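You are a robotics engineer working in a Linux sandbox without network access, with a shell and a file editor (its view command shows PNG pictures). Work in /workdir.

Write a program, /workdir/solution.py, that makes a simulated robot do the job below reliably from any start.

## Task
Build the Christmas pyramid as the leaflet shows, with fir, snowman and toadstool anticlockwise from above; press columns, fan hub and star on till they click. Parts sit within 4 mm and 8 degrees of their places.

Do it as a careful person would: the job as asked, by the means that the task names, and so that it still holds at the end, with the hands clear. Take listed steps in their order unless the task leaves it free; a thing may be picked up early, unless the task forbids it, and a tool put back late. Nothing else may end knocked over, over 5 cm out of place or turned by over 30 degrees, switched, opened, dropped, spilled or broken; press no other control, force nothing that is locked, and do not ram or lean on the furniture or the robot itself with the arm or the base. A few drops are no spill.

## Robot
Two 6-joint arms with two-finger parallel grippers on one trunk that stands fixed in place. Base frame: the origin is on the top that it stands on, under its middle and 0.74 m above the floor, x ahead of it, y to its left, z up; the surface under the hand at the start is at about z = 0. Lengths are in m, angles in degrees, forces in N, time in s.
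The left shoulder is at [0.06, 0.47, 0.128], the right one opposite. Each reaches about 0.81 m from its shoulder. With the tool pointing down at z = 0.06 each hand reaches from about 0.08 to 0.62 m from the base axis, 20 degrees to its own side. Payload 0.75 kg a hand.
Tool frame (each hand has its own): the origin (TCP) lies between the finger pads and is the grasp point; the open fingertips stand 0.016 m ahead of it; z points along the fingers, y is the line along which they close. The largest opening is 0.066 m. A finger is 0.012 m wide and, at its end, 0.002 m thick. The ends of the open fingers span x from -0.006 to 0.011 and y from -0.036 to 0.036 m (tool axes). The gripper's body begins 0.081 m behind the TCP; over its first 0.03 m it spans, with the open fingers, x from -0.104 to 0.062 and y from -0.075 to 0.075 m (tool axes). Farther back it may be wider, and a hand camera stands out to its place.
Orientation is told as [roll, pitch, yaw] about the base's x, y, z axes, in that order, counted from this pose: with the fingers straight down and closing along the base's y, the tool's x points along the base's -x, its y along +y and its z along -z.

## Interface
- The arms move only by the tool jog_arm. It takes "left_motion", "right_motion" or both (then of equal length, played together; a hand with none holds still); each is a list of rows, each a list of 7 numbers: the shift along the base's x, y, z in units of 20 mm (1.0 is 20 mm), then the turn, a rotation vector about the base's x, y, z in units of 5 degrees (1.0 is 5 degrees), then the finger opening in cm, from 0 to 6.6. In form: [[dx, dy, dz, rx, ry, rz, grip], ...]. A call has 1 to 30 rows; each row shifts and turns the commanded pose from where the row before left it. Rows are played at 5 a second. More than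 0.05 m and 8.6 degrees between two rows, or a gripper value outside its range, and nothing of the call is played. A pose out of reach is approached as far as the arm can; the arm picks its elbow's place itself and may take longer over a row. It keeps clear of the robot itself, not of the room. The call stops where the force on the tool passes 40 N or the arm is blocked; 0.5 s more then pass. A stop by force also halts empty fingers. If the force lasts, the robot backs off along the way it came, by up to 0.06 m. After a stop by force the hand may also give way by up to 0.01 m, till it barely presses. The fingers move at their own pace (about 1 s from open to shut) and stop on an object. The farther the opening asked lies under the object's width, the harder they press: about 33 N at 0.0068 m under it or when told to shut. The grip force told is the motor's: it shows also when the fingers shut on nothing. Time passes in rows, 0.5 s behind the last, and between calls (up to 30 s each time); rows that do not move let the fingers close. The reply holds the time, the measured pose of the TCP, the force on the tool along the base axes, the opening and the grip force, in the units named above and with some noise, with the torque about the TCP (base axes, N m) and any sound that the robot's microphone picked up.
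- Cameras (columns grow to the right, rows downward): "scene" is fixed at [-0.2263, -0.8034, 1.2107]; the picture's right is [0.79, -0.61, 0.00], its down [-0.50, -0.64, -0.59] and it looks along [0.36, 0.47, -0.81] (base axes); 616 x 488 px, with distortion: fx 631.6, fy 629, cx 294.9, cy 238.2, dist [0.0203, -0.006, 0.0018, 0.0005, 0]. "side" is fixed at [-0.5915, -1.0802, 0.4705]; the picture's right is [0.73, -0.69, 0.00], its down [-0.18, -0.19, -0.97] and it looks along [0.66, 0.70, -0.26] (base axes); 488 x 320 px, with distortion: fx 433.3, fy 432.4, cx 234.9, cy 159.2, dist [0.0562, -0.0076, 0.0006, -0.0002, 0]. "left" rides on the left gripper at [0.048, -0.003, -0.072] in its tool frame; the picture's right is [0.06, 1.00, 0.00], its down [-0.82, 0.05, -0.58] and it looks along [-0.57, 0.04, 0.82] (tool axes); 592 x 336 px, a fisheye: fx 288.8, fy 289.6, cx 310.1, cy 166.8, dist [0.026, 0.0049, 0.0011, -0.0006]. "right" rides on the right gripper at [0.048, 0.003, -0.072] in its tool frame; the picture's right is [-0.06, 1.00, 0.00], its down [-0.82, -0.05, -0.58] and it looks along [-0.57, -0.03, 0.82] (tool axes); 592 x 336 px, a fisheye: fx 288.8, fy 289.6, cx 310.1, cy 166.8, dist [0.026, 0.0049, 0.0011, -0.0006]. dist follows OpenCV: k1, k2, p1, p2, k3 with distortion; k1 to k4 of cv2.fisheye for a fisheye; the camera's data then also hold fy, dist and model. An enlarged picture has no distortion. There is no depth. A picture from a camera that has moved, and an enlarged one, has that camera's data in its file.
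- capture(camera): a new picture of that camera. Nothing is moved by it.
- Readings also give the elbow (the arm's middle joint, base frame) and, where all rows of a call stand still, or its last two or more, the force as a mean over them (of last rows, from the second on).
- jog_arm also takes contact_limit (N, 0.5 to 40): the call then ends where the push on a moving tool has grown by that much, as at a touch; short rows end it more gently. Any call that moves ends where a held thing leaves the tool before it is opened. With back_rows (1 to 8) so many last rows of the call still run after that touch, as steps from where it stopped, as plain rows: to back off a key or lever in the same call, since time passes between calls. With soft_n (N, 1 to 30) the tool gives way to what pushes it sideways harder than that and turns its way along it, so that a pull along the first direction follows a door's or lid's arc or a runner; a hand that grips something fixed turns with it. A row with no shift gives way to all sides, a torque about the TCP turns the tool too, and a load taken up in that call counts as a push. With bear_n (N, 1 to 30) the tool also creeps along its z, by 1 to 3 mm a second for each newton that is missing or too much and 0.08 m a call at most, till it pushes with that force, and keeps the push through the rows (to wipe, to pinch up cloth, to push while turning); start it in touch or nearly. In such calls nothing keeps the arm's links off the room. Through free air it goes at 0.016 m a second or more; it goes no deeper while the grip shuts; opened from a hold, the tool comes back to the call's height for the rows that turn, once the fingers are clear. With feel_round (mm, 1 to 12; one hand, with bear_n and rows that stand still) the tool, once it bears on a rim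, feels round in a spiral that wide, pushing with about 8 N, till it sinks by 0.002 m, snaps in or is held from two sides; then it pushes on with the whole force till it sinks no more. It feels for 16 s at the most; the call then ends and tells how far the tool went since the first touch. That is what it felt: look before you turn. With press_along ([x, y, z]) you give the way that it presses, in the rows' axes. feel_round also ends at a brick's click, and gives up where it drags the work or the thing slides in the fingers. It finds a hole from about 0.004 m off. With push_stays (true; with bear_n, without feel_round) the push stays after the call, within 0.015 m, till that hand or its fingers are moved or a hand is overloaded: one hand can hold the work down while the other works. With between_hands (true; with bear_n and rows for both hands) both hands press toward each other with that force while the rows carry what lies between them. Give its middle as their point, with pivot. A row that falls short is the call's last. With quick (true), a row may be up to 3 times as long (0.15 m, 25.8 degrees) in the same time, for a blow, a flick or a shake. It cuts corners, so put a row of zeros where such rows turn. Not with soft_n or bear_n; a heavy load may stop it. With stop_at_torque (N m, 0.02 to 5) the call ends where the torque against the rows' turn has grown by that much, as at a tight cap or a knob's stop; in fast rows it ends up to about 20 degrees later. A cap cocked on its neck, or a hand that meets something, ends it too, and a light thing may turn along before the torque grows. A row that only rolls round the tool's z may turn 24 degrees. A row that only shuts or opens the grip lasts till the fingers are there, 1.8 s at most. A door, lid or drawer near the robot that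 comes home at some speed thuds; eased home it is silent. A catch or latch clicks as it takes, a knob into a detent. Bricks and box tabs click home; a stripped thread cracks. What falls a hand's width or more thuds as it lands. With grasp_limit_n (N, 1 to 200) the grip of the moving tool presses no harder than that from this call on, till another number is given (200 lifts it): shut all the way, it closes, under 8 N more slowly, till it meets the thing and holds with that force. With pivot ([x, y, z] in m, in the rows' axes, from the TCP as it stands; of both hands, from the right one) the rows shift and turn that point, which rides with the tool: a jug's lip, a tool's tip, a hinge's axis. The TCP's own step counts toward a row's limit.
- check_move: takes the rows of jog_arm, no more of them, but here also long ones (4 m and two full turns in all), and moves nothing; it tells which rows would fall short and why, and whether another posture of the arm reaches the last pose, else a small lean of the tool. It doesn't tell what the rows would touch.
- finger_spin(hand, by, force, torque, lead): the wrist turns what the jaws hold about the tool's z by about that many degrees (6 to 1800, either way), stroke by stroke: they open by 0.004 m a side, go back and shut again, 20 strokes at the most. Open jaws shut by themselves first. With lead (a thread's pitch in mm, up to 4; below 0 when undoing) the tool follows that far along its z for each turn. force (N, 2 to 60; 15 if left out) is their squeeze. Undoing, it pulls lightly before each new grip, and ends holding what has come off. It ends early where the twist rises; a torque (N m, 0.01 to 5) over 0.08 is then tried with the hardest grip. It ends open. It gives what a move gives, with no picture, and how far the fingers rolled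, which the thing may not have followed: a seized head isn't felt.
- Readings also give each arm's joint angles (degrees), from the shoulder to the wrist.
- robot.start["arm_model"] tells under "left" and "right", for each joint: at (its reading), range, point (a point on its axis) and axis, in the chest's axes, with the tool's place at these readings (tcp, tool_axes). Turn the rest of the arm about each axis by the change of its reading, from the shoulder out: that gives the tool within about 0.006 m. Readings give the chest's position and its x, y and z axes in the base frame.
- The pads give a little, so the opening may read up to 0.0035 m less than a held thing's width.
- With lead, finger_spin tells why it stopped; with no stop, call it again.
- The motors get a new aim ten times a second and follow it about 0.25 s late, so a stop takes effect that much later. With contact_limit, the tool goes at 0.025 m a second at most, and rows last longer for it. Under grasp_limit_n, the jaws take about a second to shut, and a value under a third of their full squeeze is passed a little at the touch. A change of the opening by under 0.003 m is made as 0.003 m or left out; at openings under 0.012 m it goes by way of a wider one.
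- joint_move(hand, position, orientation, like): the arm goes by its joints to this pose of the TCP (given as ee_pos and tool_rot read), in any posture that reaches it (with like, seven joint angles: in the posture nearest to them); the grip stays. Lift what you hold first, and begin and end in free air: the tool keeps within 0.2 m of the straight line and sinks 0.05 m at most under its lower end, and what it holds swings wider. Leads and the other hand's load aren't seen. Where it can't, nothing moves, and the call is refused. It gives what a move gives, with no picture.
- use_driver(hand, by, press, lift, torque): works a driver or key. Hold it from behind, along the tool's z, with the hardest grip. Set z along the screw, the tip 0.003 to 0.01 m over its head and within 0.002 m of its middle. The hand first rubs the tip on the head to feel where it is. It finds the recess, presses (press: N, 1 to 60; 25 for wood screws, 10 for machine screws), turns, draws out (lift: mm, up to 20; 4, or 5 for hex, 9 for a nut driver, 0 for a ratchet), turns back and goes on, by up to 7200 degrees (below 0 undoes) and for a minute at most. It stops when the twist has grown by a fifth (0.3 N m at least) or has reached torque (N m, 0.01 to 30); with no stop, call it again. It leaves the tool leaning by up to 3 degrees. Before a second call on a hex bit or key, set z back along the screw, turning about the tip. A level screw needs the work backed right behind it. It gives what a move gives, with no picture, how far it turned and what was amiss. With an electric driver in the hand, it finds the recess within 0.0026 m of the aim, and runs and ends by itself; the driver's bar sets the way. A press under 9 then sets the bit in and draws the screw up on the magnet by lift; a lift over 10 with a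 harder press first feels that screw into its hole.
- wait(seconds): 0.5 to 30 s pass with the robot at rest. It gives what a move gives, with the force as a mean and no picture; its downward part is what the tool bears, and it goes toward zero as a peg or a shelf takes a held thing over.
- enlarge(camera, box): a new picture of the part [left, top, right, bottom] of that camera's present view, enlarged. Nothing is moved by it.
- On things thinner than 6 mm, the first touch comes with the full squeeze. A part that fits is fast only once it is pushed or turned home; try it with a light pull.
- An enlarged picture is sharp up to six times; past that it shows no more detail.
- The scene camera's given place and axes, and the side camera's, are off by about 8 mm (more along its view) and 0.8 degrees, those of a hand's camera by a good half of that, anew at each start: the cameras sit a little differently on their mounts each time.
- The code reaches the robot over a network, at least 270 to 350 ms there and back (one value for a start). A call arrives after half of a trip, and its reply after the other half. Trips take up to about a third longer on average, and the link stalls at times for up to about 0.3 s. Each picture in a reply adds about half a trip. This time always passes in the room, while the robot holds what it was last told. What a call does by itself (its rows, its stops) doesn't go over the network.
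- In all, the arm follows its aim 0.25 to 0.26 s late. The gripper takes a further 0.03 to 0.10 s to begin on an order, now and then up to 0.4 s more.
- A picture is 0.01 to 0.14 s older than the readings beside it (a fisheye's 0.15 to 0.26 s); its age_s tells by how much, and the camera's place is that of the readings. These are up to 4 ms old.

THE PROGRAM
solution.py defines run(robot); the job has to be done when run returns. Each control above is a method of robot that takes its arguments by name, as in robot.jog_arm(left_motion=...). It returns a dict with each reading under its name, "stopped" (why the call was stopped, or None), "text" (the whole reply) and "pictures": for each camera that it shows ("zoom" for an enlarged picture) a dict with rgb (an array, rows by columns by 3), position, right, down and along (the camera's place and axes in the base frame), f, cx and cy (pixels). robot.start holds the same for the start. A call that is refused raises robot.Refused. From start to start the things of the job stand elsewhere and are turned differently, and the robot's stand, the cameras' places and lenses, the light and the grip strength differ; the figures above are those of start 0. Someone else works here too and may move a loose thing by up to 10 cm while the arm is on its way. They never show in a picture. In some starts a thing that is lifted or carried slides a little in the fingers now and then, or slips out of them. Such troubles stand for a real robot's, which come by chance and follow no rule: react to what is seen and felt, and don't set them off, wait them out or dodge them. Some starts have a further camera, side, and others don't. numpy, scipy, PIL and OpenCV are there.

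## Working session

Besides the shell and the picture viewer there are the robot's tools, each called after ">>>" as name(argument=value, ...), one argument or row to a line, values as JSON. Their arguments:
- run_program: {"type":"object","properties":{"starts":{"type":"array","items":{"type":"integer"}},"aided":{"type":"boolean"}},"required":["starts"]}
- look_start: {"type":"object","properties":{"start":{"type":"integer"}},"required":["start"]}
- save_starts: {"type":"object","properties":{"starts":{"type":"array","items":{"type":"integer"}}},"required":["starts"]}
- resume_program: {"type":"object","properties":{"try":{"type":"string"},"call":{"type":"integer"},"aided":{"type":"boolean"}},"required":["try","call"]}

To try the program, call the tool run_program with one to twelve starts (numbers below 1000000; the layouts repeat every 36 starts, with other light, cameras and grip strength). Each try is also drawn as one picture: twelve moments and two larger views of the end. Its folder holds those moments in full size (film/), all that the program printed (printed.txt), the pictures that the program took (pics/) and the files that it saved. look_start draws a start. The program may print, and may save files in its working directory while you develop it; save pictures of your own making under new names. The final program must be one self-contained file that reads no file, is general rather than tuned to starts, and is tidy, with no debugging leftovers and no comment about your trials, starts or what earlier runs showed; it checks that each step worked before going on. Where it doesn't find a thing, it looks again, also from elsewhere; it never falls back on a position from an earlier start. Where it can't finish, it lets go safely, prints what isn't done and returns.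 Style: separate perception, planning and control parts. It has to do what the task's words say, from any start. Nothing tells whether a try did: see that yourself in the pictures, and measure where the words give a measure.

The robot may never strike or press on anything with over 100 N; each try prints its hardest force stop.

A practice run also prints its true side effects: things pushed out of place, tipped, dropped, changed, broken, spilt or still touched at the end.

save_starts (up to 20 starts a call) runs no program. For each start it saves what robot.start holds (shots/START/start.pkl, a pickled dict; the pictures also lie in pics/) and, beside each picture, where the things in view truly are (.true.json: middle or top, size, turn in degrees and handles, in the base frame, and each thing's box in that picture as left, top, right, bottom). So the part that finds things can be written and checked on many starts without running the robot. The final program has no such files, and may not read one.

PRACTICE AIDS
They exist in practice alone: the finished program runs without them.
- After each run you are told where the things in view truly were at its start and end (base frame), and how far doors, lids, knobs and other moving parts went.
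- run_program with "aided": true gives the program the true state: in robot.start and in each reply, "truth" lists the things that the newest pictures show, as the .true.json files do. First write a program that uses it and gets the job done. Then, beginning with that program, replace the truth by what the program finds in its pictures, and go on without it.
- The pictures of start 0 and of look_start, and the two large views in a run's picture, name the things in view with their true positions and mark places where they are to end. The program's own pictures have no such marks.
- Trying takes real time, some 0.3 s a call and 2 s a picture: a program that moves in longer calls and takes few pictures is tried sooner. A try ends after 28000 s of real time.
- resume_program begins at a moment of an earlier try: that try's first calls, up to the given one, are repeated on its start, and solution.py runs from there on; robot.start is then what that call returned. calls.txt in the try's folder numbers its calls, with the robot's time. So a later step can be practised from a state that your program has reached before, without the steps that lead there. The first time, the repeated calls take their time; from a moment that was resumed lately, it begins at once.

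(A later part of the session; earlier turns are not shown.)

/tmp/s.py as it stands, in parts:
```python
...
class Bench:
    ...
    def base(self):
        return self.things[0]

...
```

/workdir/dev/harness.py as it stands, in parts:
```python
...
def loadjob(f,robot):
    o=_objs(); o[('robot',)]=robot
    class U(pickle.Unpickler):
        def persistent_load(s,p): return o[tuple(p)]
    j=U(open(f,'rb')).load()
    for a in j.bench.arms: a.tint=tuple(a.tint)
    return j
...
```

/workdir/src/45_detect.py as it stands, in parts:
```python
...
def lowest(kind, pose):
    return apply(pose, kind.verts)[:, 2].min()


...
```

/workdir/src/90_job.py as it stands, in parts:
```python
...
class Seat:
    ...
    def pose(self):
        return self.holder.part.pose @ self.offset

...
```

```bash
cd /workdir; cat dev/q2.py dev/q6.py; ls runs/035_start127 runs/035_start90; grep -n '!!\|==' runs/035_start127/trace.txt | head -40
```

```text
from harness import *
class RB: pass
eng.trace=lambda text,*a,**k: print('   ',text)
np.set_printoptions(precision=1,suppress=True)
def plan_view(job,hands=(),out='/tmp/a.png'):
    im=np.full((800,1300,3),255,np.uint8); P=lambda p:(int(650-p[1]*1000),int(750-p[0]*1000))
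    for b in job.bench.stand: cv2.circle(im,P(b),int(b[3]*1000),(200,200,200),1)
    for t in job.bench.things:
        for m in t.kind.meshes:
            v=apply(t.pose,m.verts); cv2.polylines(im,[cv2.convexHull(np.array([P(p) for p in v]))],True,(0,0,0),1)
        cv2.putText(im,t.kind.name[:4],P(t.middle),0,.35,(255,0,0))
    for h,tool in hands:
        for piece in apply(tool,h.corners).reshape(-1,8,3): cv2.polylines(im,[cv2.convexHull(np.array([P(p) for p in piece]))],True,(0,0,255),1)
    cv2.imwrite(out,im)
if __name__=='__main__':
    job=loadjob(f'/workdir/runs/{sys.argv[1]}.pkl',RB()); b=job.bench; plan_view(job)
    seats=[s for s in job.step if s.part is None]; kind=seats[0].kind
    t=time.time(); goals,ends=job.endings(seats,[]); print('endings',time.time()-t)
    def census(h):
        n0=np.isfinite(h.least).sum(); good=[]
        for p,g in zip(*np.nonzero(np.isfinite(h.least))):
            for _ in range(30):
                if np.isinf(h.least[p,g]) or h.settled(p,g): break
            if np.isfinite(h.least[p,g]): good.append((round(float(h.least[p,g]),1),int(p),int(g)))
        return n0,len(good),sorted(good)[:12]
    for part in b.loose(kind):
        print(part.middle*1e3,heading(part.pose)/DEG)
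        for h in job.holds(kind,[part.pose],lift_of(kind),[part]): print(' start',h.arm.side,census(h))
    print([round(g.turn/DEG) for g in goals])
    for h in ends: print(' end',h.arm.side,census(h))
"""offline: can toppled parts be fitted?"""
from q3 import *
from multiprocessing import Pool
def one(a):
    kn,ri,seed=a; kind=K[kn]; rng=np.random.default_rng(seed)
    name=['032_start45','032_start46','032_start49','032_start50'][seed%4]
    cps=sorted(glob.glob(f'/workdir/runs/{name}/cp*.pkl'),key=lambda f:int(f.split('/cp')[1][:-4]))
    class RB: pass
    job=loadjob(cps[0],RB()); B=job.bench; job.steps=leaflet_steps(B.base); job.early_moves=0
    for s in B.loose(STAR): s.pose=at_rest(STAR,s.pose)
    seat=None
    for st in job.steps:
        if any(s.kind is kind for s in st):
            seat=[s for s in st if s.kind is kind][0]
        for s in st:
            if s is not seat: p=B.loose(s.kind)[0]; p.pose=s.pose; job.fill(s,p)
        if seat: break
    part=B.loose(kind)[0]; home=part.middle*[1,1,0]; rest=kind.rests[ri]; rest=shifted(rest,-apply(rest,kind.middle)*[1,1,0])
    others=np.vstack([apply(t.pose,t.kind.coarse)[:,:2] for t in B.things if t is not part]+[B.stand[:,:2]])
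    for i in range(300):
        part.pose=upright(home+np.r_[rng.normal(0,.04+i*3e-4,2),0],rng.uniform(0,7))@rest
        rolled_level(part)
        if cdist(apply(part.pose,kind.coarse)[:,:2],others).min()>.012: break
    t=time.time(); n=0
    for n in range(1,5):
        try: p,leg,goal=job.next_move()
        except Setback: return a,'X'+(str(n) if n>1 else '')
        if goal.turn: r=B.rotor; r.move_to(r.pose@upright((0,0,0),goal.turn)); continue
        if goal.seat: return a,f"{n}"
        p.pose=spun_to_suit(goal.pose,kind,leg.place@inverse(inverse(p.pose)@leg.pick))
    return a,'loop'
if __name__=='__main__':
    names=sys.argv[2:] or [k.name for k in GRIPS]; N=int(sys.argv[1])
    jobs=[(n,i,s) for n in names for i,r in enumerate(K[n].rests) if abs(r[2,2]-1)>.01 and not(n in('vane','star') and i==0) for s in range(N)]
    res={}
    for a,r in Pool(2).imap(one,jobs): res.setdefault(a[:2],[]).append(r)
    for (n,i),r in res.items(): print(n,i,K[n].rests[i][2].round(2),' '.join(r))
runs/035_start127:
calls.txt
cp111.pkl
cp130.pkl
cp149.pkl
cp162.pkl
cp175.pkl
cp177.pkl
cp214.pkl
cp228.pkl
cp241.pkl
cp266.pkl
cp290.pkl
cp312.pkl
cp357.pkl
cp376.pkl
cp401.pkl
cp406.pkl
cp444.pkl
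cp478.pkl
cp512.pkl
cp546.pkl
cp580.pkl
cp614.pkl
cp71.pkl
cp92.pkl
film
film.png
log.pkl
pics
printed.txt
solution.py
stock1.pkl
stock2.pkl
stock3.pkl
stock4.pkl
stock5.pkl
stock6.pkl
stock7.pkl
stock8.pkl
trace.txt
v001.pkl
v002.pkl
v003.pkl
v004.pkl
v005.pkl
v006.pkl
v007.pkl
v008.pkl
v009.pkl
v010.pkl
v011.pkl
v012.pkl
v013.pkl
v014.pkl
v015.pkl
v016.pkl
v017.pkl
v018.pkl
v019.pkl
v020.pkl
v021.pkl
v022.pkl
v023.pkl
v024.pkl
v025.pkl
v026.pkl
v027.pkl
v028.pkl
v029.pkl
v030.pkl
v031.pkl
v032.pkl
v033.pkl
v034.pkl
v035.pkl
v036.pkl
v037.pkl
v038.pkl
v039.pkl
v040.pkl
v041.pkl
v042.pkl
v043.pkl
v044.pkl
v045.pkl
v046.pkl
v047.pkl
v048.pkl
v049.pkl
v050.pkl
v051.pkl
v052.pkl
v053.pkl
v054.pkl
v055.pkl
v056.pkl
v057.pkl
v058.pkl
v059.pkl
v060.pkl
v061.pkl
v062.pkl
v063.pkl
v064.pkl
v065.pkl
v066.pkl
v067.pkl
v068.pkl
v069.pkl
v070.pkl
v071.pkl
v072.pkl
v073.pkl
v074.pkl
v075.pkl
v076.pkl
v077.pkl
v078.pkl
v079.pkl
v080.pkl
v081.pkl
v082.pkl
v083.pkl
v084.pkl
v085.pkl
v086.pkl
v087.pkl
v088.pkl
v089.pkl
v090.pkl
v091.pkl
v092.pkl
v093.pkl
v094.pkl
v095.pkl
v096.pkl
v097.pkl
v098.pkl
v099.pkl
v100.pkl
v101.pkl
v102.pkl
v103.pkl
v104.pkl
v105.pkl
v106.pkl
v107.pkl

runs/035_start90:
calls.txt
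cp1011.pkl
cp1027.pkl
cp1120.pkl
cp113.pkl
cp1135.pkl
cp127.pkl
cp146.pkl
cp158.pkl
cp196.pkl
cp255.pkl
cp298.pkl
cp320.pkl
cp335.pkl
cp340.pkl
cp377.pkl
cp390.pkl
cp404.pkl
cp435.pkl
cp456.pkl
cp478.pkl
cp491.pkl
cp512.pkl
cp536.pkl
cp556.pkl
cp599.pkl
cp625.pkl
cp645.pkl
cp688.pkl
cp732.pkl
cp74.pkl
cp761.pkl
cp784.pkl
cp810.pkl
cp903.pkl
cp918.pkl
cp94.pkl
film
film.png
log.pkl
pics
printed.txt
solution.py
stock1.pkl
stock10.pkl
stock11.pkl
stock12.pkl
stock13.pkl
stock2.pkl
stock3.pkl
stock4.pkl
stock5.pkl
stock6.pkl
stock7.pkl
stock8.pkl
stock9.pkl
trace.txt
v001.pkl
v002.pkl
v003.pkl
v004.pkl
v005.pkl
v006.pkl
v007.pkl
v008.pkl
v009.pkl
v010.pkl
v011.pkl
v012.pkl
v013.pkl
v014.pkl
v015.pkl
v016.pkl
v017.pkl
v018.pkl
v019.pkl
v020.pkl
v021.pkl
v022.pkl
v023.pkl
v024.pkl
v025.pkl
v026.pkl
v027.pkl
v028.pkl
v029.pkl
v030.pkl
v031.pkl
v032.pkl
v033.pkl
v034.pkl
v035.pkl
v036.pkl
v037.pkl
v038.pkl
v039.pkl
v040.pkl
v041.pkl
v042.pkl
v043.pkl
v044.pkl
v045.pkl
v046.pkl
v047.pkl
v048.pkl
v049.pkl
v050.pkl
v051.pkl
v052.pkl
v053.pkl
v054.pkl
v055.pkl
v056.pkl
v057.pkl
v058.pkl
v059.pkl
v060.pkl
v061.pkl
v062.pkl
v063.pkl
v064.pkl
v065.pkl
v066.pkl
v067.pkl
v068.pkl
v069.pkl
v070.pkl
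v071.pkl
v072.pkl
v073.pkl
v074.pkl
v075.pkl
v076.pkl
v077.pkl
v078.pkl
v079.pkl
v080.pkl
v081.pkl
v082.pkl
v083.pkl
v084.pkl
v085.pkl
v086.pkl
v087.pkl
v088.pkl
v089.pkl
v090.pkl
v091.pkl
v092.pkl
v093.pkl
v094.pkl
v095.pkl
v096.pkl
v097.pkl
v098.pkl
v099.pkl
v100.pkl
v101.pkl
v102.pkl
v103.pkl
v104.pkl
v105.pkl
v106.pkl
v107.pkl
v108.pkl
v109.pkl
v110.pkl
v111.pkl
v112.pkl
v113.pkl
v114.pkl
v115.pkl
v116.pkl
v117.pkl
v118.pkl
v119.pkl
v120.pkl
v121.pkl
v122.pkl
v123.pkl
v124.pkl
v125.pkl
v126.pkl
v127.pkl
v128.pkl
v129.pkl
v130.pkl
v131.pkl
v132.pkl
v133.pkl
v134.pkl
v135.pkl
v136.pkl
v137.pkl
v138.pkl
v139.pkl
v140.pkl
v141.pkl
v142.pkl
v143.pkl
v144.pkl
v145.pkl
v146.pkl
v147.pkl
v148.pkl
v149.pkl
v150.pkl
v151.pkl
v152.pkl
v153.pkl
v154.pkl
v155.pkl
v156.pkl
v157.pkl
v158.pkl
v159.pkl
v160.pkl
v161.pkl
v162.pkl
v163.pkl
v164.pkl
v165.pkl
v166.pkl
v167.pkl
v168.pkl
v169.pkl
v170.pkl
v171.pkl
v172.pkl
v173.pkl
v174.pkl
v175.pkl
v176.pkl
v177.pkl
v178.pkl
v179.pkl
v180.pkl
v181.pkl
v182.pkl
v183.pkl
v184.pkl
v185.pkl
v186.pkl
v187.pkl
v188.pkl
v189.pkl
v190.pkl
v191.pkl
v192.pkl
v193.pkl
v194.pkl
v195.pkl
v196.pkl
v197.pkl
v198.pkl
v199.pkl
v200.pkl
v201.pkl
v202.pkl
v203.pkl
v204.pkl
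v205.pkl
v206.pkl
v207.pkl
v208.pkl
v209.pkl
v210.pkl
v211.pkl
v212.pkl
v213.pkl
v214.pkl
v215.pkl
v216.pkl
v217.pkl
v218.pkl
v219.pkl
v220.pkl
v221.pkl
v222.pkl
v223.pkl
v224.pkl
v225.pkl
v226.pkl
v227.pkl
v228.pkl
v229.pkl
v230.pkl
v231.pkl
v232.pkl
v233.pkl
v234.pkl
v235.pkl
v236.pkl
v237.pkl
v238.pkl
3:  188 == turntable r tilt20v pt[0.0, 0.0, 80.0] c0.2 e81  at [ 139.7 -109.     0.3]
25:  266 == snowman r tilt30v pt[0.0, 0.0, 48.0] c0.5 e71  at [ 229.6 -534.4    0. ]
43:  321 == toadstool r tilt30v pt[0.0, 0.0, 27.0] c0.7 e64  at [  75.5 -302.6    0. ]
62:  370 == fir r tilt20v pt[0.0, 0.0, 27.0] c0.1 e97  at [ 357.7 -572.2    0. ]
80:  415 == vane l tilt0^ pt[10.0, 0.0, 8.0] c3.6 e94 stop at [530.7 359.2  16.2]
90:  449 == vane l tilt33^ pt[42.0, 0.0, 6.0] c7.0 e132 stop at [360.4 226.2  16.4]
100:  487 == vane l tilt30^ pt[13.0, -2.0, 10.0] c4.8 e127 stop at [460.4 268.   16.1]
102:  490 !! the vane is not where it was | None
114:  572 == vane l tilt22v pt[15.0, 0.0, 6.0] c3.6 e112 stop at [397.  411.6  15.8]
124:  623 == star l tilt90v pt[0.0, 0.0, 7.0] c8.1 e132 stop at [391.2 118.8  12.9]
135:  655 == column r tilt20v pt[0.0, 0.0, 98.0] c0.1 e66  at [ 402.7 -404.7   16.9]
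160:  720 == column r tilt20v pt[0.0, 0.0, 98.0] c0.1 e73  at [ 511.3 -410.2   18.4]
185:  782 == column r tilt20v pt[0.0, 0.0, 98.0] c0.1 e100  at [ 457.5 -407.6   17.4]
208:  832 == taper r tilt10^ pt[0.0, 0.0, 48.0] c9.7 e39  at [ 506.5 -467.9    6.7]
257:  958 == taper r tilt10v pt[0.0, 0.0, 48.0] c0.2 e77  at [ 400.  -460.2    5. ]
277: 1003 == taper r tilt10v pt[0.0, 0.0, 48.0] c0.2 e88  at [ 454.3 -463.1    5.8]
302: 1071 == yoke r tilt10v pt[26.0, 0.0, 8.0] c1.0 e75  at [ 381.7 -244.5    0.2]
306: 1086 !! the yoke is not where it was | None
316: 1166 !! no yoke can be brought to its place | None
326: 1242 !! no yoke can be brought to its place | None
336: 1314 !! no yoke can be brought to its place | None
346: 1386 !! no yoke can be brought to its place | None
356: 1458 !! no yoke can be brought to its place | None
366: 1531 == vane l tilt70^ pt[13.0, -2.0, 10.0] c7.3 e144 stop at [468.3 264.3   8. ]
372: 1556 !! the vane is not where it was | None
```

```bash
cd /workdir/dev; timeout 100 python3 q2.py 035_start127/cp444; sed -n 300,330p ../runs/035_start127/trace.txt | cut -c1-220; cat ../src/55_space.py
```

```text
endings 0.04285025596618652
[ 275.8 -265.7    5.4] -118.24124514441075
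 start left (np.int64(0), 0, [])
 start right (np.int64(0), 0, [])
[0]
 end left (np.int64(16), 16, [(0.1, 0, 13), (0.1, 0, 14), (0.2, 0, 12), (0.3, 0, 34), (0.4, 0, 33), (0.5, 0, 32), (1.1, 0, 35), (1.4, 0, 0), (1.8, 0, 21), (2.1, 0, 41), (2.2, 0, 20), (2.3, 0, 22)])
 end right (np.int64(34), 34, [(0.3, 0, 1), (0.3, 0, 2), (0.6, 0, 23), (0.7, 0, 0), (0.7, 0, 24), (0.9, 0, 22), (1.0, 0, 6), (1.1, 0, 7), (1.1, 0, 8), (1.1, 0, 18), (1.2, 0, 28), (1.3, 0, 19)])
 1071 occupant taper q0.97 n81 [ 0.1 -0.  -1.1 -1.2  0.7  0.9] [85]
 1071 checkpoint 401 real 1272 cpu 62
 1071 == yoke r tilt10v pt[26.0, 0.0, 8.0] c1.0 e75  at [ 381.7 -244.5    0.2]
 1081 see yoke q0.80 0.81 n211 [-0.7  0.1 -1.9  0.1 -0.2  0.1] [86]
 1086 land [ 0.3 -0.1  0.7] j[-0.  -0.  -0.1 -0.1  0.1 -0.2]
 1086 see yoke q0.42 0.02 n422 [-0.   0.  -0.1  0.1 -0.1 -0. ] [87]
 1086 !! the yoke is not where it was | None
 1086 checkpoint 406 real 1283 cpu 63
 1156 base anew q0.81 0.81 [-0.3 -0.7 -0.4 -0.6 -0.4 -0. ]
 1160 whole q0.76 n427 [-0.  -0.7 -0.9 -0.  -0.  -0.3]
 1160 confirm base q0.73 n381 [0.  0.2 0.2 0.  0.  0. ] [88]
 1166 whole q0.86 n417 [-0.   0.8 -0.6 -0.   0.   0. ]
 1166 confirm base q0.90 n377 [-0.1 -0.   0.2 -0.   0.  -0. ] [89]
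 1166 occupant yoke q0.03 n657 [-0.5  0.3 -0.2 -1.1  0.  -2.2] [90]
 1166 stock [('rack', 0.94), ('tray', 0.7), ('hub', 0.68), ('vane', 0.85), ('vane', 0.9), ('vane', 0.8), ('vane', 0.73), ('vane', 0.78), ('vane', 0.83), ('star', 0.64), ('yoke', 0.83)] missing []
 1166 checkpoint 444 real 1353 cpu 68
 1166 !! no yoke can be brought to its place | None
 1166 checkpoint 444 real 1354 cpu 69
 1231 base anew q0.81 0.81 [ 0.3 -0.1 -0.5 -0.6 -0.4  0.3]
 1236 whole q0.80 n404 [ 0.5 -0.1 -1.2  0.  -0.   0.2]
 1236 confirm base q0.86 n384 [-0.2  0.   0.4  0.   0.   0.1] [91]
 1242 whole q0.77 n413 [-1.4 -1.1 -1.   0.1 -0.   0.1]
 1242 confirm base q0.67 n367 [ 0.3 -0.2  0.5  0.  -0.  -0.2] [92]
 1242 occupant yoke q0.02 n685 [ 0.3  0.4  0.5  1.   0.6 -0.1] [93]
 1242 stock [('rack', 0.76), ('tray', 0.75), ('hub', 0.67), ('vane', 0.85), ('vane', 0.92), ('vane', 0.81), ('vane', 0.73), ('vane', 0.78), ('vane', 0.8), ('star', 0.66), ('yoke', 0.83)] missing []
 1242 checkpoint 478 real 1419 cpu 72
 1242 !! no yoke can be brought to its place | None
 1242 checkpoint 478 real 1419 cpu 73
 1302 base anew q0.83 0.83 [ 0.7  1.3 -0.2 -0.1 -0.3 -0.3]
 1308 whole q0.81 n422 [ 0.6 -0.1 -0.7 -0.   0.  -0.3]
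 1308 confirm base q0.79 n393 [-0.2  0.2  0.4 -0.   0.   0.1] [94]
# ----------------------------------------------------------------------------
# Planning: keeping clear
# ----------------------------------------------------------------------------

def balls(points, radius):
    points = np.reshape(points, (-1, 3))
    return np.c_[points, np.broadcast_to(radius, len(points))]


def beads(start, end, radius):
    """A rod as a string of balls."""
    return balls(np.linspace(start, end, 2 + int(norm(np.subtract(end, start)) / radius * 1.5)), radius)


def stand_balls(chains):
    """The robot's mast and the feet of its arms."""
    parts = [beads((0, 0, 0.03), (0, 0, 0.1), 0.047), beads((0, 0, 0.1), (-0.2, 0, 0.53), 0.042),
             balls([polar(0.035, k * 45 * DEG, 0.02) for k in range(8)], 0.022)]
    for chain in chains:
        foot = chain.shoulder * [1, 1, 0]
        parts += [balls([foot + polar(0.1, k * 7.5 * DEG) for k in range(48)], 0.012),
                  balls([foot + polar(0.05, k * 20 * DEG, z) for k in range(18) for z in (0.03, 0.058)], 0.022),
                  balls(chain.shoulder - EZ * 0.012, 0.07)]
    return np.vstack(parts)


def arm_balls(chain, joints):
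    """A whole arm as an obstacle for the other."""
    _, points, tool = chain.links(joints)
    return np.vstack([beads(points[1], points[2], 0.045), beads(points[2], points[3], 0.04),
                      beads(points[3], tool[:3, 3], 0.045),
                      beads(*apply(tool, [(0, -0.06, -0.08), (0, 0.06, -0.08)]), 0.03),
                      beads(*apply(tool, [(-0.085, 0, -0.115), (0.045, 0, -0.09)]), 0.04)])


def planes_of(corners):
    """Outward planes of a six-sided piece given by two rings of four corners."""
    a, b, c = corners[[[0, 4, 0, 1, 2, 3], [1, 5, 1, 2, 3, 0], [2, 6, 5, 6, 7, 4]],]
    normals = unit(np.cross(b - a, c - a))
    normals *= np.sign(np.sum(normals * (a - corners.mean(0)), 1))[:, None]
    return np.c_[normals, -np.sum(normals * a, 1)]


class Hand:
    """The gripper at one opening, and the box round what it holds, in the tool's frame."""

    def __init__(self, gap, load=None):
        pieces = [(piece + EY * gap / 2) * [1, side, 1] for piece in FINGER for side in (1, -1)] + PALM
        slack = [0, 0, 2, 2, 3, 3] + [4] * len(PALM)
        if load is not None:
            pieces, slack = pieces + [apply(load.pose, load.kind.box)], slack + [0]
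        self.corners = np.vstack(pieces)
        self.slack = np.array(slack, np.float32) * MM
        self.planes = np.stack([planes_of(piece) for piece in pieces], 1).reshape(-1, 4).astype(np.float32)

    def distances(self, points):
        heights = self.planes[:, :3] @ points.T.astype(np.float32) + self.planes[:, 3:]
        return (heights.reshape(6, len(self.slack), -1).max(0) - self.slack[:, None]).min(0)


class Space:
    """What one arm has to keep clear of: balls on the skin of things, and a floor."""

    HORIZON = 0.05
    WAYS_OUT = unit([EZ] + [polar(1, k * 45 * DEG, rise) for k in range(8) for rise in (0.2, 1.2)])

    def __init__(self, arm, things, fixed, floor=0.0, focus=()):
        self.arm, self.chain, self.floor, self.things = arm, arm.chain, floor, list(things)
        parts = [fixed]
        for thing in things:
            coarse = apply(thing.pose, thing.kind.coarse)
            if any(norm(point - thing.middle) < thing.kind.radius + 0.06 for point in focus):
                fine = apply(thing.pose, thing.kind.fine)
                parts.append(balls(fine[cdist(fine, focus).min(1) < 0.06], 0.0))
                coarse = coarse[cdist(coarse, focus).min(1) > 0.055]
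            parts.append(balls(coarse, 2 * MM))
        self.balls = np.vstack(parts).astype(np.float32)
        self.low, self.high = self.balls[:, :3] - self.balls[:, 3:], self.balls[:, :3] + self.balls[:, 3:]
        self.tall = self.balls[self.high[:, 2] > 0.13]

    def clearance(self, hand, joints):
        """Least distance of hand and forearm from anything."""
        _, points, tool = self.chain.links(joints)
        corners = apply(tool, hand.corners)
        low, high = corners.min(0), corners.max(0)
        near = np.all((self.high > low - self.HORIZON) & (self.low < high + self.HORIZON), 1)
        near = np.vstack([self.balls[near], beads(points[1], points[2], 0.07)])
        to_hand = hand.distances((near[:, :3] - tool[:3, 3]) @ tool[:3, :3]) - near[:, 3]
        forearm = beads(points[2], points[3], 0.04)
        to_arm = cdist(forearm[:, :3], self.tall[:, :3]).min(0) - self.tall[:, 3] - 0.04
        to_floor = (corners[:, 2].reshape(-1, 8).min(1) - hand.slack).min() - self.floor
        to_foot = self.to_foot(self.arm.aim(joints)) if self.to_foot(tool) < 2 * self.HORIZON else np.inf
        return float(min(self.HORIZON, to_floor, to_hand.min(), to_arm.min(), to_foot))

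    def to_foot(self, command):
        """How far a commanded pose is from the zone round the arm's foot that the robot keeps its fingers out of."""
        fingers = apply(command, [(0, 0.03, -0.017), (0, -0.03, -0.017)])
        return np.linalg.norm(fingers - self.chain.shoulder + EZ * 0.093, axis=1).min() - 0.139

    def sweep(self, hand, start, end):
        """How far the fastest corner of the hand travels."""
        track = [apply(self.chain.forward(joints), hand.corners) for joints in np.linspace(start, end, 5)]
        return np.linalg.norm(np.diff(track, axis=0), axis=2).max(1).sum()

    def passable(self, hand, start, end, margin):
        """Whether a straight way keeps the margin, which may shrink toward an end that is tighter."""
        length = self.sweep(hand, start, end) + 1e-6
        first, last = (self.clearance(hand, joints) - 1.5 * MM for joints in (start, end))
        gone = 0.0
        while gone < length:
            need = min(margin, min(first, 0.7 * first) + 0.12 * gone, min(last, 0.7 * last) + 0.12 * (length - gone))
            spare = self.clearance(hand, start + (end - start) * gone / length) - need
            if spare < 0:
                return False
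            gone += spare + max(0.5 * need, 3 * MM)
        return True

    def escape(self, hand, joints, margin):
        """Postures that lead step by step from a tight place into the open."""
        way, least = [joints], min(0, self.chain.leeway(joints) - 2 * DEG)
        for _ in range(6):
            room = self.clearance(hand, way[-1])
            if room > 1.2 * margin:
                break
            tool = self.chain.forward(way[-1])
            steps = self.chain.solve(np.array([shifted(tool, 0.022 * direction) for direction in self.WAYS_OUT]))
            gains = [(self.clearance(hand, step) + 4 * MM * direction[2], number)
                     for number, (step, direction) in enumerate(zip(steps, self.WAYS_OUT))
                     if self.chain.leeway(step) > least]
            free = (steps[number] for _, number in sorted(gains, reverse=True) if all(
                self.clearance(hand, between) > min(room, 6 * MM) - 1.5 * MM
                for between in np.linspace(way[-1], steps[number], 5)[1:]))
            step = next(free, None)
            if step is None:
                break
            way.append(step)
        return way

    def exits(self, hand, joints, margin):
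        """Postures in the open that can be reached straight from this one."""
        tool = self.chain.forward(joints)
        shifts = [up * EZ - back * tool[:3, 2] for up, back in ((0.05, 0), (0.03, 0.05), (0.11, 0), (0.08, 0.1))]
        others = [self.chain.solve(shifted(tool, shift)) for shift in shifts]
        others += [joints - np.eye(6)[1] * lift * DEG for lift in (12, 26)]
        least = min(0, self.chain.leeway(joints) - 2 * DEG)
        return [joints] + [other for other in others if self.chain.leeway(other) > least
                           and self.clearance(hand, other) > margin and self.passable(hand, joints, other, margin)]

    def open_route(self, hand, start, goal, margin):
        if self.passable(hand, start, goal, margin):
            return [start, goal]
        ways, entries = [], self.exits(hand, goal, margin)
        for out in self.exits(hand, start, margin):
            for back in entries:
                ways.append([start, out, back, goal])
                for share in (0.15, 0.5, 0.85):
                    for lift in (-12, -30):
                        over = out + (back - out) * share
                        over[1:3] = np.array([lift, 70 - lift]) * DEG
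                        ways.append([start, out, over, back, goal])
        ways.sort(key=lambda way: sum(travel(a, b) for a, b in zip(way, way[1:])))
        for way in ways[1:120]:
            if (all(self.clearance(hand, over) > margin for over in way[2:-2])
                    and all(self.passable(hand, a, b, margin) for a, b in zip(way[1:-2], way[2:-1]))):
                return way
        return None

    def route(self, hand, start, goal):
        """Waypoints from start to goal in the joints, or None."""
        for margin in (0.022, 0.013, 0.007):
            if self.passable(hand, start, goal, margin):
                return [start, goal]
            out, back = self.escape(hand, start, margin), self.escape(hand, goal, margin)
            way = self.open_route(hand, out[-1], back[-1], margin)
            if way is not None:
                return out[:-1] + way + back[-2::-1]
        return None


def travel(start, end):
    """A measure of how long a move between postures takes, in rows."""
    return np.linalg.norm((end - start) / (np.array([4.5, 4.5, 6, 8, 8, 8]) * DEG), axis=-1)


# ----------------------------------------------------------------------------
# Planning: where to look from
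# ----------------------------------------------------------------------------

LOOK_TURNS = np.array([rot(polar(lean * DEG, bearing * DEG)) @ rot(EZ * roll * DEG) @ TOOL_DOWN
                       for lean in (0, 14, 28, 42, 56) for bearing in range(0, 360, 30 if lean else 360)
                       for roll in range(0, 360, 30)])


def viewpoints(chain, mount, target, distances, raised):
    """Postures that put the target that far above the middle of the picture, with their lines of sight."""
    sights = LOOK_TURNS @ mount[:3, :3] @ [0, -np.sin(raised), np.cos(raised)]
    poses = np.tile(np.eye(4), (len(distances), len(sights), 1, 1))
    poses[..., :3, :3] = LOOK_TURNS
    poses[..., :3, 3] = target - np.multiply.outer(distances, sights) - LOOK_TURNS @ mount[:3, 3]
    joints = chain.solve(poses)
    good = (chain.leeway(joints) > 8 * DEG) & (joints[..., 2] > 35 * DEG)
    return joints[good], np.multiply.outer(distances, sights)[good]


def share_in_sight(space, eye, points, ignore=()):
    """The share of these points that no other thing hides from the eye."""
    rays, ranges = unit(points - eye), np.linalg.norm(points - eye, axis=1)
    clear = np.ones(len(points), bool)
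    for thing in space.things:
        towards = thing.middle - eye
        if thing not in ignore and np.any(towards @ towards - (rays @ towards) ** 2 < thing.kind.radius ** 2):
            for mesh in thing.kind.meshes:
                hit, distance, _ = mesh.cast(apply(inverse(thing.pose), eye), rays @ thing.pose[:3, :3])
                clear[hit[distance < ranges[hit] - 2 * MM]] = False
    return clear.mean()
```

View /tmp/a.png

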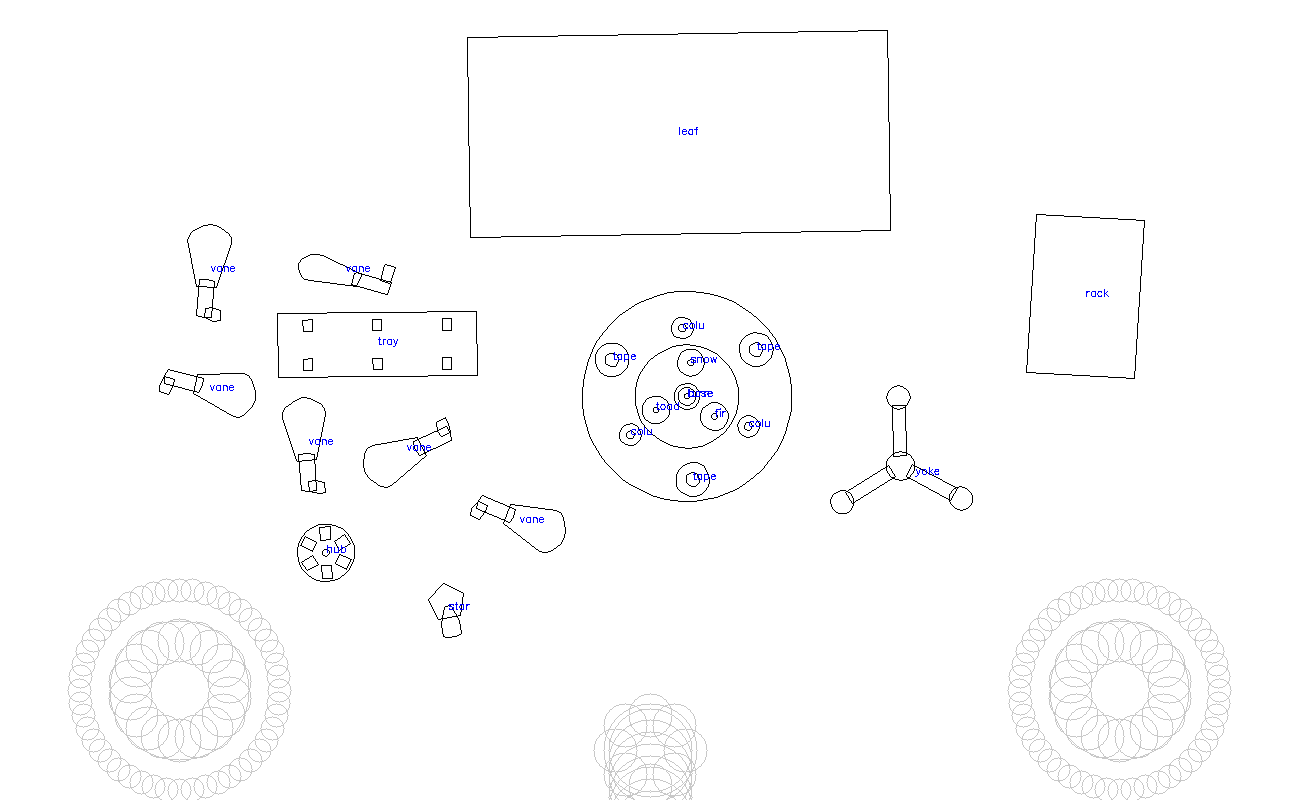

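```bash
cd /workdir/dev; cat > q13.py <<'E'
from harness import *
class RB: pass
np.set_printoptions(precision=2,suppress=True)
job=loadjob(f'/workdir/runs/{sys.argv[1]}.pkl',RB()); b=job.bench
for t in b.things[2:]:
    if t not in b.base.family: print(t.kind.name,t.pose[:3,3]*1e3,t.pose[2,:3],'low %.1f'%(lowest(t.kind,t.pose)*1e3),round(float(t.quality),2))
E
timeout 100 python3 q13.py 035_start127/cp444;  timeout 100 python3 q13.py 035_start127/cp401; cat ../src/45_detect.py
```

```text
rack [ 453.65 -435.62    0.86] [-0.01  0.01  1.  ] low 0.0 0.94
tray [405.68 272.7   -0.23] [0.01 0.   1.  ] low -1.0 0.7
hub [197.22 323.85   0.16] [-0. -0.  1.] low 0.0 0.68
vane [243.22 168.29  16.7 ] [-0.22 -0.56  0.8 ] low 0.0 0.85
vane [263.76 337.73  15.77] [-0.18 -0.6   0.78] low 0.0 0.9
vane [437.18 442.09  15.82] [-0.2  -0.6   0.78] low 0.0 0.8
vane [318.03 206.    16.28] [-0.21 -0.54  0.82] low 0.0 0.73
vane [468.35 264.51   7.85] [ 0.14 -0.98  0.1 ] low 0.0 0.78
vane [369.04 480.76  17.86] [-0.23 -0.62  0.75] low 0.0 0.83
star [115.08 197.32  11.76] [ 0.01  0.98 -0.18] low 0.0 0.64
yoke [ 283.93 -250.56   10.8 ] [-0. -0. -1.] low -0.1 0.83
rack [ 454.3  -435.79    1.33] [-0.01  0.    1.  ] low 0.0 0.84
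tray [404.89 272.88   1.99] [0.   0.02 1.  ] low 0.0 0.76
yoke [ 381.66 -244.51    0.2 ] [0. 0. 1.] low 0.0 0.92
hub [197.27 323.83   0.09] [-0. -0.  1.] low 0.0 0.66
vane [243.43 168.43  16.29] [-0.22 -0.56  0.8 ] low 0.0 0.88
vane [263.97 337.62  15.79] [-0.19 -0.6   0.78] low 0.0 0.92
vane [437.09 442.    15.83] [-0.2  -0.6   0.78] low 0.0 0.81
vane [317.94 205.98  16.17] [-0.21 -0.55  0.81] low 0.0 0.77
vane [468.2  264.44   7.22] [ 0.15 -0.98  0.11] low 0.0 0.77
vane [369.13 480.    15.81] [-0.21 -0.6   0.77] low -0.0 0.83
star [113.54 196.31  11.19] [ 0.    0.99 -0.17] low 0.0 0.66
# ----------------------------------------------------------------------------
# Perception: finding things
# ----------------------------------------------------------------------------

GOOD_FIT = 0.5


def bodies_near(things, kind, pose):
    """The bodies that could hide a thing at this pose, or be seen behind it."""
    middle = apply(pose, kind.middle)
    return [thing.body for thing in things if norm(thing.middle - middle) < thing.kind.radius + kind.radius + 0.12]


def best_views(views, kind, pose, count, scenery=()):
    """The views that show most of a thing at this pose."""
    points = apply(pose, kind.coarse[::max(1, len(kind.coarse) // 30)])
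    worth = []
    for view in views:
        pixels = view.project(points)
        shown = view.lens.shows(pixels)
        if shown.any():
            shown &= view.cast(pixels, [*view.riders, *scenery])[0] > np.linalg.norm(points - view.eye, axis=1) - 0.015
        worth.append(shown.mean() ** 2 * view.scale(points.mean(0)))
    return [views[i] for i in np.argsort(worth)[::-1][:count] if worth[i] > 0.1 * max(worth)]


def lowest(kind, pose):
    return apply(pose, kind.verts)[:, 2].min()


def grounded(kind, pose):
    """The pose set onto the table, unless it is clearly above it."""
    height = lowest(kind, pose)
    return shifted(pose, -EZ * height) if height < 3 * MM else pose


def at_rest(kind, pose):
    """The nearest pose in which a thing can lie on the bare table."""
    turns = turns_about_z(kind.turns if kind.folds else np.arange(360) * DEG)
    ups = np.array([rest[2, :3] @ turn[:3, :3] for rest in kind.rests for turn in turns])
    middle = frame(None, apply(pose, kind.middle))
    pose = middle @ frame(turn_between(pose[:3, :3] @ ups[np.argmax(ups @ pose[2, :3])], EZ)) @ inverse(middle) @ pose
    return shifted(pose, -EZ * lowest(kind, pose))


def settle(views, kind, guess, things, prior=None, reach=None):
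    """Fit a thing to the views that show it best; unless told otherwise, it lies level.

    It is also judged in each view on its own, since the views' poses are a little off."""
    prior = spread(0.02, 0.3, 20, 0.15 * MM) if prior is None else prior
    scenery = bodies_near(things, kind, guess)
    views = best_views(views, kind, guess, 3, scenery)
    fit = fit_body(views, kind.meshes, guess, prior, scenery, reach or max(6 * MM, 0.1 * kind.radius), most=260)
    if len(views) > 1 and 0.3 < fit.quality < 0.7:
        singly = [fit_body([view], kind.meshes, fit.pose, spread(2 * MM, 0.3, 1, 0.15 * MM), scenery, most=260)
                  for view in views]
        quality = np.average([each.quality for each in singly], weights=[each.count + 1 for each in singly])
        fit = fit._replace(quality=max(fit.quality, quality - 0.03))
    return fit


def brought_to_rest(views, thing, others):
    """The thing as it lies on the table, unless it may lie on or against one of the others."""
    kind, rest = thing.kind, at_rest(thing.kind, thing.pose)
    plan = apply(thing.pose, kind.coarse)[:, :2]
    astray = np.abs(apply(rest, kind.verts) - apply(thing.pose, kind.verts)).max()
    if (astray < 3 * MM or angle_between(rest[2, :3], thing.pose[2, :3]) > 25 * DEG
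            or any(cdist(plan, apply(other.pose, other.kind.coarse)[:, :2]).min() < 7 * MM for other in others)):
        return Thing(kind, grounded(kind, thing.pose), thing.quality)
    fit = settle(views, kind, rest, others, reach=9 * MM)
    return Thing(kind, fit.pose if fit.quality > 0.3 else rest, thing.quality)


def rolled_level(thing):
    """A round thing that lies on its side, with its y axis taken to be level."""
    if not thing.kind.folds and thing.pose[2, 2] < 0.9:
        thing.pose = thing.pose @ upright((0, 0, 0), np.arctan2(thing.pose[2, 1], thing.pose[2, 0]))
    return thing


def patches(view, kind, things, most=8):
    """Pixels in the middle of patches of a kind's paint that no known thing accounts for."""
    size = kind.radius * view.scale(view.on_level(view.lens.size / 2, 0)[0]) / 2
    open_ = 1 - cv2.dilate(view.covered(thing.body for thing in things), np.ones((9, 9), np.uint8))
    table = view.likeness(TABLE)
    paint = (np.maximum(view.likeness(kind.paint) - 0.6 * table - 0.3, 0) * open_)[::2, ::2]
    weight = cv2.GaussianBlur(paint, (0, 0), max(1.0, 0.45 * size)) * cv2.blur(table[::2, ::2], (int(4 * size) + 3,) * 2)
    peaks = np.argwhere((weight == cv2.dilate(weight, np.ones((int(size) | 1,) * 2, np.uint8))) & (weight > 0.006))
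    return sorted(((weight[y, x], (2.0 * x, 2.0 * y)) for y, x in peaks), reverse=True)[:most]


def poses_at(view, pixel, kind, rests, things):
    """The poses, out of these rests at all turns, that suit a patch best."""
    matches = []
    for rest in rests:
        middle = apply(rest, kind.middle)
        place = view.on_level(pixel, middle[2])[0] * [1, 1, 0]
        folds = kind.folds if abs(rest[2, 2]) > 0.99 else 1
        for yaw in np.arange(0, 360 / folds, 15) * DEG if folds else [0.0]:
            pose = upright(place, yaw) @ shifted(rest, -middle * [1, 1, 0])
            matches.append(slide_to_match(view, kind.meshes, pose, 0.7 * kind.radius,
                                          bodies_near(things, kind, pose), level=True))
    return [pose for pose, score in sorted(matches, key=lambda match: -match[1])[:2] if score > 0.2]


def find(views, kind, things, count=1, rests=None, within=None, prior=None):
    """Up to so many more things of a kind in these views, the best fit first."""
    rests = kind.rests[:1] if rests is None else rests
    seeds = [(weight, view, pixel) for view in views for weight, pixel in patches(view, kind, things)]
    found, tried = [], []
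    for _, view, pixel in sorted(seeds, key=lambda seed: -seed[0]):
        place = view.on_level(pixel, apply(rests[0], kind.middle)[2])[0]
        sure = [thing for thing in found if thing.quality > 0.72]
        if len(sure) >= count or len(tried) >= 6 + 3 * count:
            break
        if (within and not within(place) or sum(norm(place - other) < kind.radius for other in tried) >= 2
                or any(norm(place - thing.middle) < 0.7 * kind.radius for thing in sure)):
            continue
        tried.append(place)
        for guess in poses_at(view, pixel, kind, rests, things + sure):
            fit = settle(views, kind, guess, things + sure, prior)
            if fit.quality > GOOD_FIT and kind is not BASE and lowest(kind, fit.pose) < -2 * MM:
                fit = settle(views, kind, grounded(kind, fit.pose), things + sure, spread(0.02, 4, 20, 0.2 * MM), 9 * MM)
            if fit.quality > GOOD_FIT:
                found = distinct(found + [Thing(kind, fit.pose, fit.quality)])
            if fit.quality > 0.72:
                break
    return found[:count]


def overlap(thing, other):
    apart = cdist(apply(thing.pose, thing.kind.coarse), apply(other.pose, other.kind.coarse))
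    return np.mean(apart.min(1) < 7 * MM) > 0.3


def distinct(things):
    """Of things that take up the same room, the one that fits best."""
    kept = []
    for thing in sorted(things, key=lambda thing: -thing.quality):
        if not any(overlap(thing, other) for other in kept):
            kept.append(thing)
    return kept


def find_in_holder(views, kind, holder, things):
    """The things of a kind that stand in their places on a rack or tray."""
    found = []
    for slot in SLOTS[kind]:
        guess = holder.pose @ slot
        fit = settle(views, kind, guess, things, spread(2 * MM, 1.5, 5, 0.3 * MM), 3 * MM)
        if fit.quality > GOOD_FIT:
            found.append(Thing(kind, fit.pose, fit.quality))
    return distinct(found)


def spin_to_match(view, thing, scenery):
    """The pose of a thing that turns freely, by the marks off its axis and the parts fitted to it."""
    meshes = thing.assembly
    marks = [mesh for mesh in meshes if norm(mesh.centre[:2]) > 8 * MM]
    scenery = scenery + [([mesh for mesh in meshes if mesh not in marks], thing.pose)]

    def score(pose):
        outline = Outline(view, marks, pose, scenery, most=100)
        count = outline.plain.sum()
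        return outline.best_shift(max(3.0, 2 * MM * view.scale(thing.middle)))[1] * count / (count + 8) if count else 0.0

    def refine(pose):
        return fit_body([view], marks, pose, spread(1.5 * MM, 0.05, 4, 0.7 * MM), scenery, 4 * MM, most=200)

    best = refine(thing.pose)
    if best.quality < 0.65:
        half = 180 / thing.kind.folds
        poses = sorted(thing.pose @ turns_about_z(np.arange(-half, half, 6) * DEG), key=score)[-2:]
        trace(f"spin {thing.kind.name} q{best.quality:.2f} n{best.count} -> {[(round(heading(inverse(thing.pose) @ p) / DEG), round(refine(p).quality, 2)) for p in poses]}", 1)  # dev
        rival = max((refine(pose) for pose in poses), key=lambda fit: fit.quality * (fit.count > 30))
        best = rival if rival.quality * (rival.count > 30) > max(best.quality + 0.12, 0.45) else best
    return best.pose if best.quality > 0.4 else thing.pose


def on_bench(point):
    return 0.02 < point[0] < 0.7 and abs(point[1]) < 0.6


def find_loose(views, wanted, things, former=()):
    """The holders and as many loose parts as wanted: where they were, in usual poses, or else in any."""
    found = []

    def add(kind, more):
        new = [thing for thing in more if not any(overlap(thing, other) for other in things + found if other.kind is kind)]
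        found.extend(new[:max(0, wanted[kind] - sum(thing.kind is kind for thing in found))])

    def lacking():
        counts = ((kind, count - sum(thing.kind is kind for thing in found)) for kind, count in wanted.items())
        return ((kind, count) for kind, count in counts if count > 0)

    for thing in former:
        prior = spread(3 * MM, 0.3 if thing.pose[2, 2] > 0.999 else 3, 3, 0.15 * MM)
        others = things + [other for other in former if other is not thing]
        fit = settle(views, thing.kind, grounded(thing.kind, thing.pose), others, prior)
        if fit.quality > max(GOOD_FIT, 0.75 * thing.quality):
            add(thing.kind, [Thing(thing.kind, fit.pose, fit.quality)])
    for kind, count in lacking():
        for holder in [thing for thing in found if thing.kind is HOLDERS.get(kind)]:
            add(kind, find_in_holder(views, kind, holder, things + found))
        count -= sum(thing.kind is kind for thing in found)
        add(kind, find(views, kind, things + found, count, within=on_bench) if count else [])
    for level in (0.0, 0.022):
        for kind, count in lacking():
            rests = [shifted(rest, EZ * level) for rest in kind.rests[:2 if level else 5]]
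            add(kind, find(views, kind, things + found, count, rests, on_bench, spread(0.02, 15, 20, 8 * MM)))
    return [rolled_level(brought_to_rest(views, thing, things + [other for other in found if other is not thing]))
            for thing in found]


def find_leaflet(views):
    """The leaflet, by the long straight front that it makes on the table."""
    cell = 5 * MM
    grid = np.mgrid[0.2:0.8:cell, -0.6:0.6:cell, 0:1].reshape(3, -1).T
    votes, looks = np.zeros(len(grid)), np.zeros(len(grid))
    for view in views:
        pixels = view.project(grid)
        shown = np.flatnonzero(view.lens.shows(pixels))
        x, y = pixels[shown].astype(int).T
        free = 1 - view.covered([])[y, x]
        votes[shown] += free * (2 * view.likeness(TABLE)[y, x] - 1)
        looks[shown] += free
    plan = (votes / np.maximum(looks, 1)).reshape(120, -1)

    def mean_of(x0, x1, y0, y1):
        means = cv2.blur(plan, (y1 - y0, x1 - x0), borderType=cv2.BORDER_CONSTANT)
        return np.roll(means, (-(x0 + x1) // 2, -(y0 + y1) // 2), (0, 1))

    parts = np.array([mean_of(-4, 0, -42, 42), -mean_of(0, 14, -42, 42), mean_of(-1, 5, 43, 49), mean_of(-1, 5, -49, -43),
                      -mean_of(0, 6, 36, 42), -mean_of(0, 6, -42, -36)])
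    score = parts.sum(0) + 2 * parts.min(0)
    guess = upright(grid[score.argmax()])
    fit = fit_body(best_views(views, LEAFLET, guess, 4), LEAFLET.meshes, guess, spread(0.01, 0.1, 2, 0.2 * MM), reach=0.01)
    return Thing(LEAFLET, fit.pose if fit.count else guess, fit.quality)
```

```bash
cd /workdir/dev; cat d5.py; grep -n "YOKE" -A8 ../src/30_shapes.py | head -70; cat ../runs/035_start127/printed.txt | tail -5; ls ../runs/035_start127 | grep -v "^v\|^cp"
```

```text
# offline detection on saved stocks: python3 d5.py 029_start18/stock1 ...
from l6 import *
from multiprocessing import Pool
def one(name):
    vs,T=stock(name); n=int(name.split('start')[1].split('/')[0])%36; t=time.process_time()
    tr=truthof(n) if n<20 else []; b=[x for x in tr if 'base' in x['name']]
    cps=sorted(glob.glob('/workdir/runs/'+name.split('/')[0]+'/cp*.pkl'),key=lambda f:int(f.split('/cp')[1][:-4]))
    class RB: pass
    base=Thing(BASE,loadjob(cps[0],RB()).bench.base.pose) if cps else max(find(vs,BASE,[],within=on_bench),key=lambda x:x.quality)
    th=[base,find_leaflet(vs)]; th+=find_loose(vs,KIT,th)
    miss=[k.name for k,c in KIT.items() if sum(x.kind is k for x in th)<c]
    bad=[x['name'] for x in tr if min(norm(y.middle[:2]-x['centre'][:2]) for y in th)>.02]
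    q={}
    for x in th[1:]: q.setdefault(x.kind.name[:4],[]).append(x.quality)
    return f"{name[:-7]:12s} {time.process_time()-t:3.0f}s leaf{(th[1].pose[:2,3]*1e3).round()} "+' '.join(f"{k}{min(v)*100:.0f}" for k,v in q.items())+f" {miss or ''} {bad or ''}"
if __name__=='__main__':
    names=[f[14:-4] for a in sys.argv[1:] for f in sorted(glob.glob('/workdir/runs/'+a+'.pkl'))]
    for r in Pool(os.cpu_count()).map(one,names,1): print(r)
141:YOKE = Kind("yoke", yoke_meshes(), 3, GREEN)
142-HUB = Kind("hub", hub_meshes(), 6, RED)
143-VANE = Kind("vane", vane_meshes(), 1, WOOD, usual_down=(0.2, 0.6, -0.77))
144-STAR = Kind("star", star_meshes(), 2, GOLD, usual_down=(0, -0.985, 0.17), rocks=True)
145-RACK = Kind("rack", rack_meshes(), 2, PALE)
146-TRAY = Kind("tray", tray_meshes(), 2, PALE)
147-LEAFLET = Kind("leaflet", leaflet_meshes(), 1, WHITE)
148-
149-SLOTS = {COLUMN: [upright(np.array([x, y, 18.5]) * MM) for x in (-55, 0, 55) for y in (-28, 28)],
--
155:KIT = {RACK: 1, TRAY: 1, TURNTABLE: 1, YOKE: 1, HUB: 1, COLUMN: 3, TAPER: 3, VANE: 6, STAR: 1, TOADSTOOL: 1, FIR: 1,
156-       SNOWMAN: 1}
157-
158-WIDEST = 0.066
159-
160-# The gripper as six-sided pieces in the tool's frame; a finger's y counts from its inner tip.
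161-FINGER_RINGS = [oblong(-1.2, 9, 0, 1.9, 16.3), oblong(-17, 18.6, 4, 20.5, -30), oblong(-28, 28, 5, 26, -50),
162-                oblong(-24, 24, 5, 26, -75)]
163-FINGER = [np.vstack(pair) * MM for pair in zip(FINGER_RINGS, FINGER_RINGS[1:])]
Setback: no yoke can be brought to its place; taking stock.
 1556 !! the vane is not where it was | None
Setback: the vane is not where it was; taking stock.
Not fitted: yoke, hub, vane, vane, vane, vane, vane, vane, star
calls 623 real 1696 cpu 92
calls.txt
film
film.png
log.pkl
pics
printed.txt
solution.py
stock1.pkl
stock2.pkl
stock3.pkl
stock4.pkl
stock5.pkl
stock6.pkl
stock7.pkl
stock8.pkl
trace.txt
```

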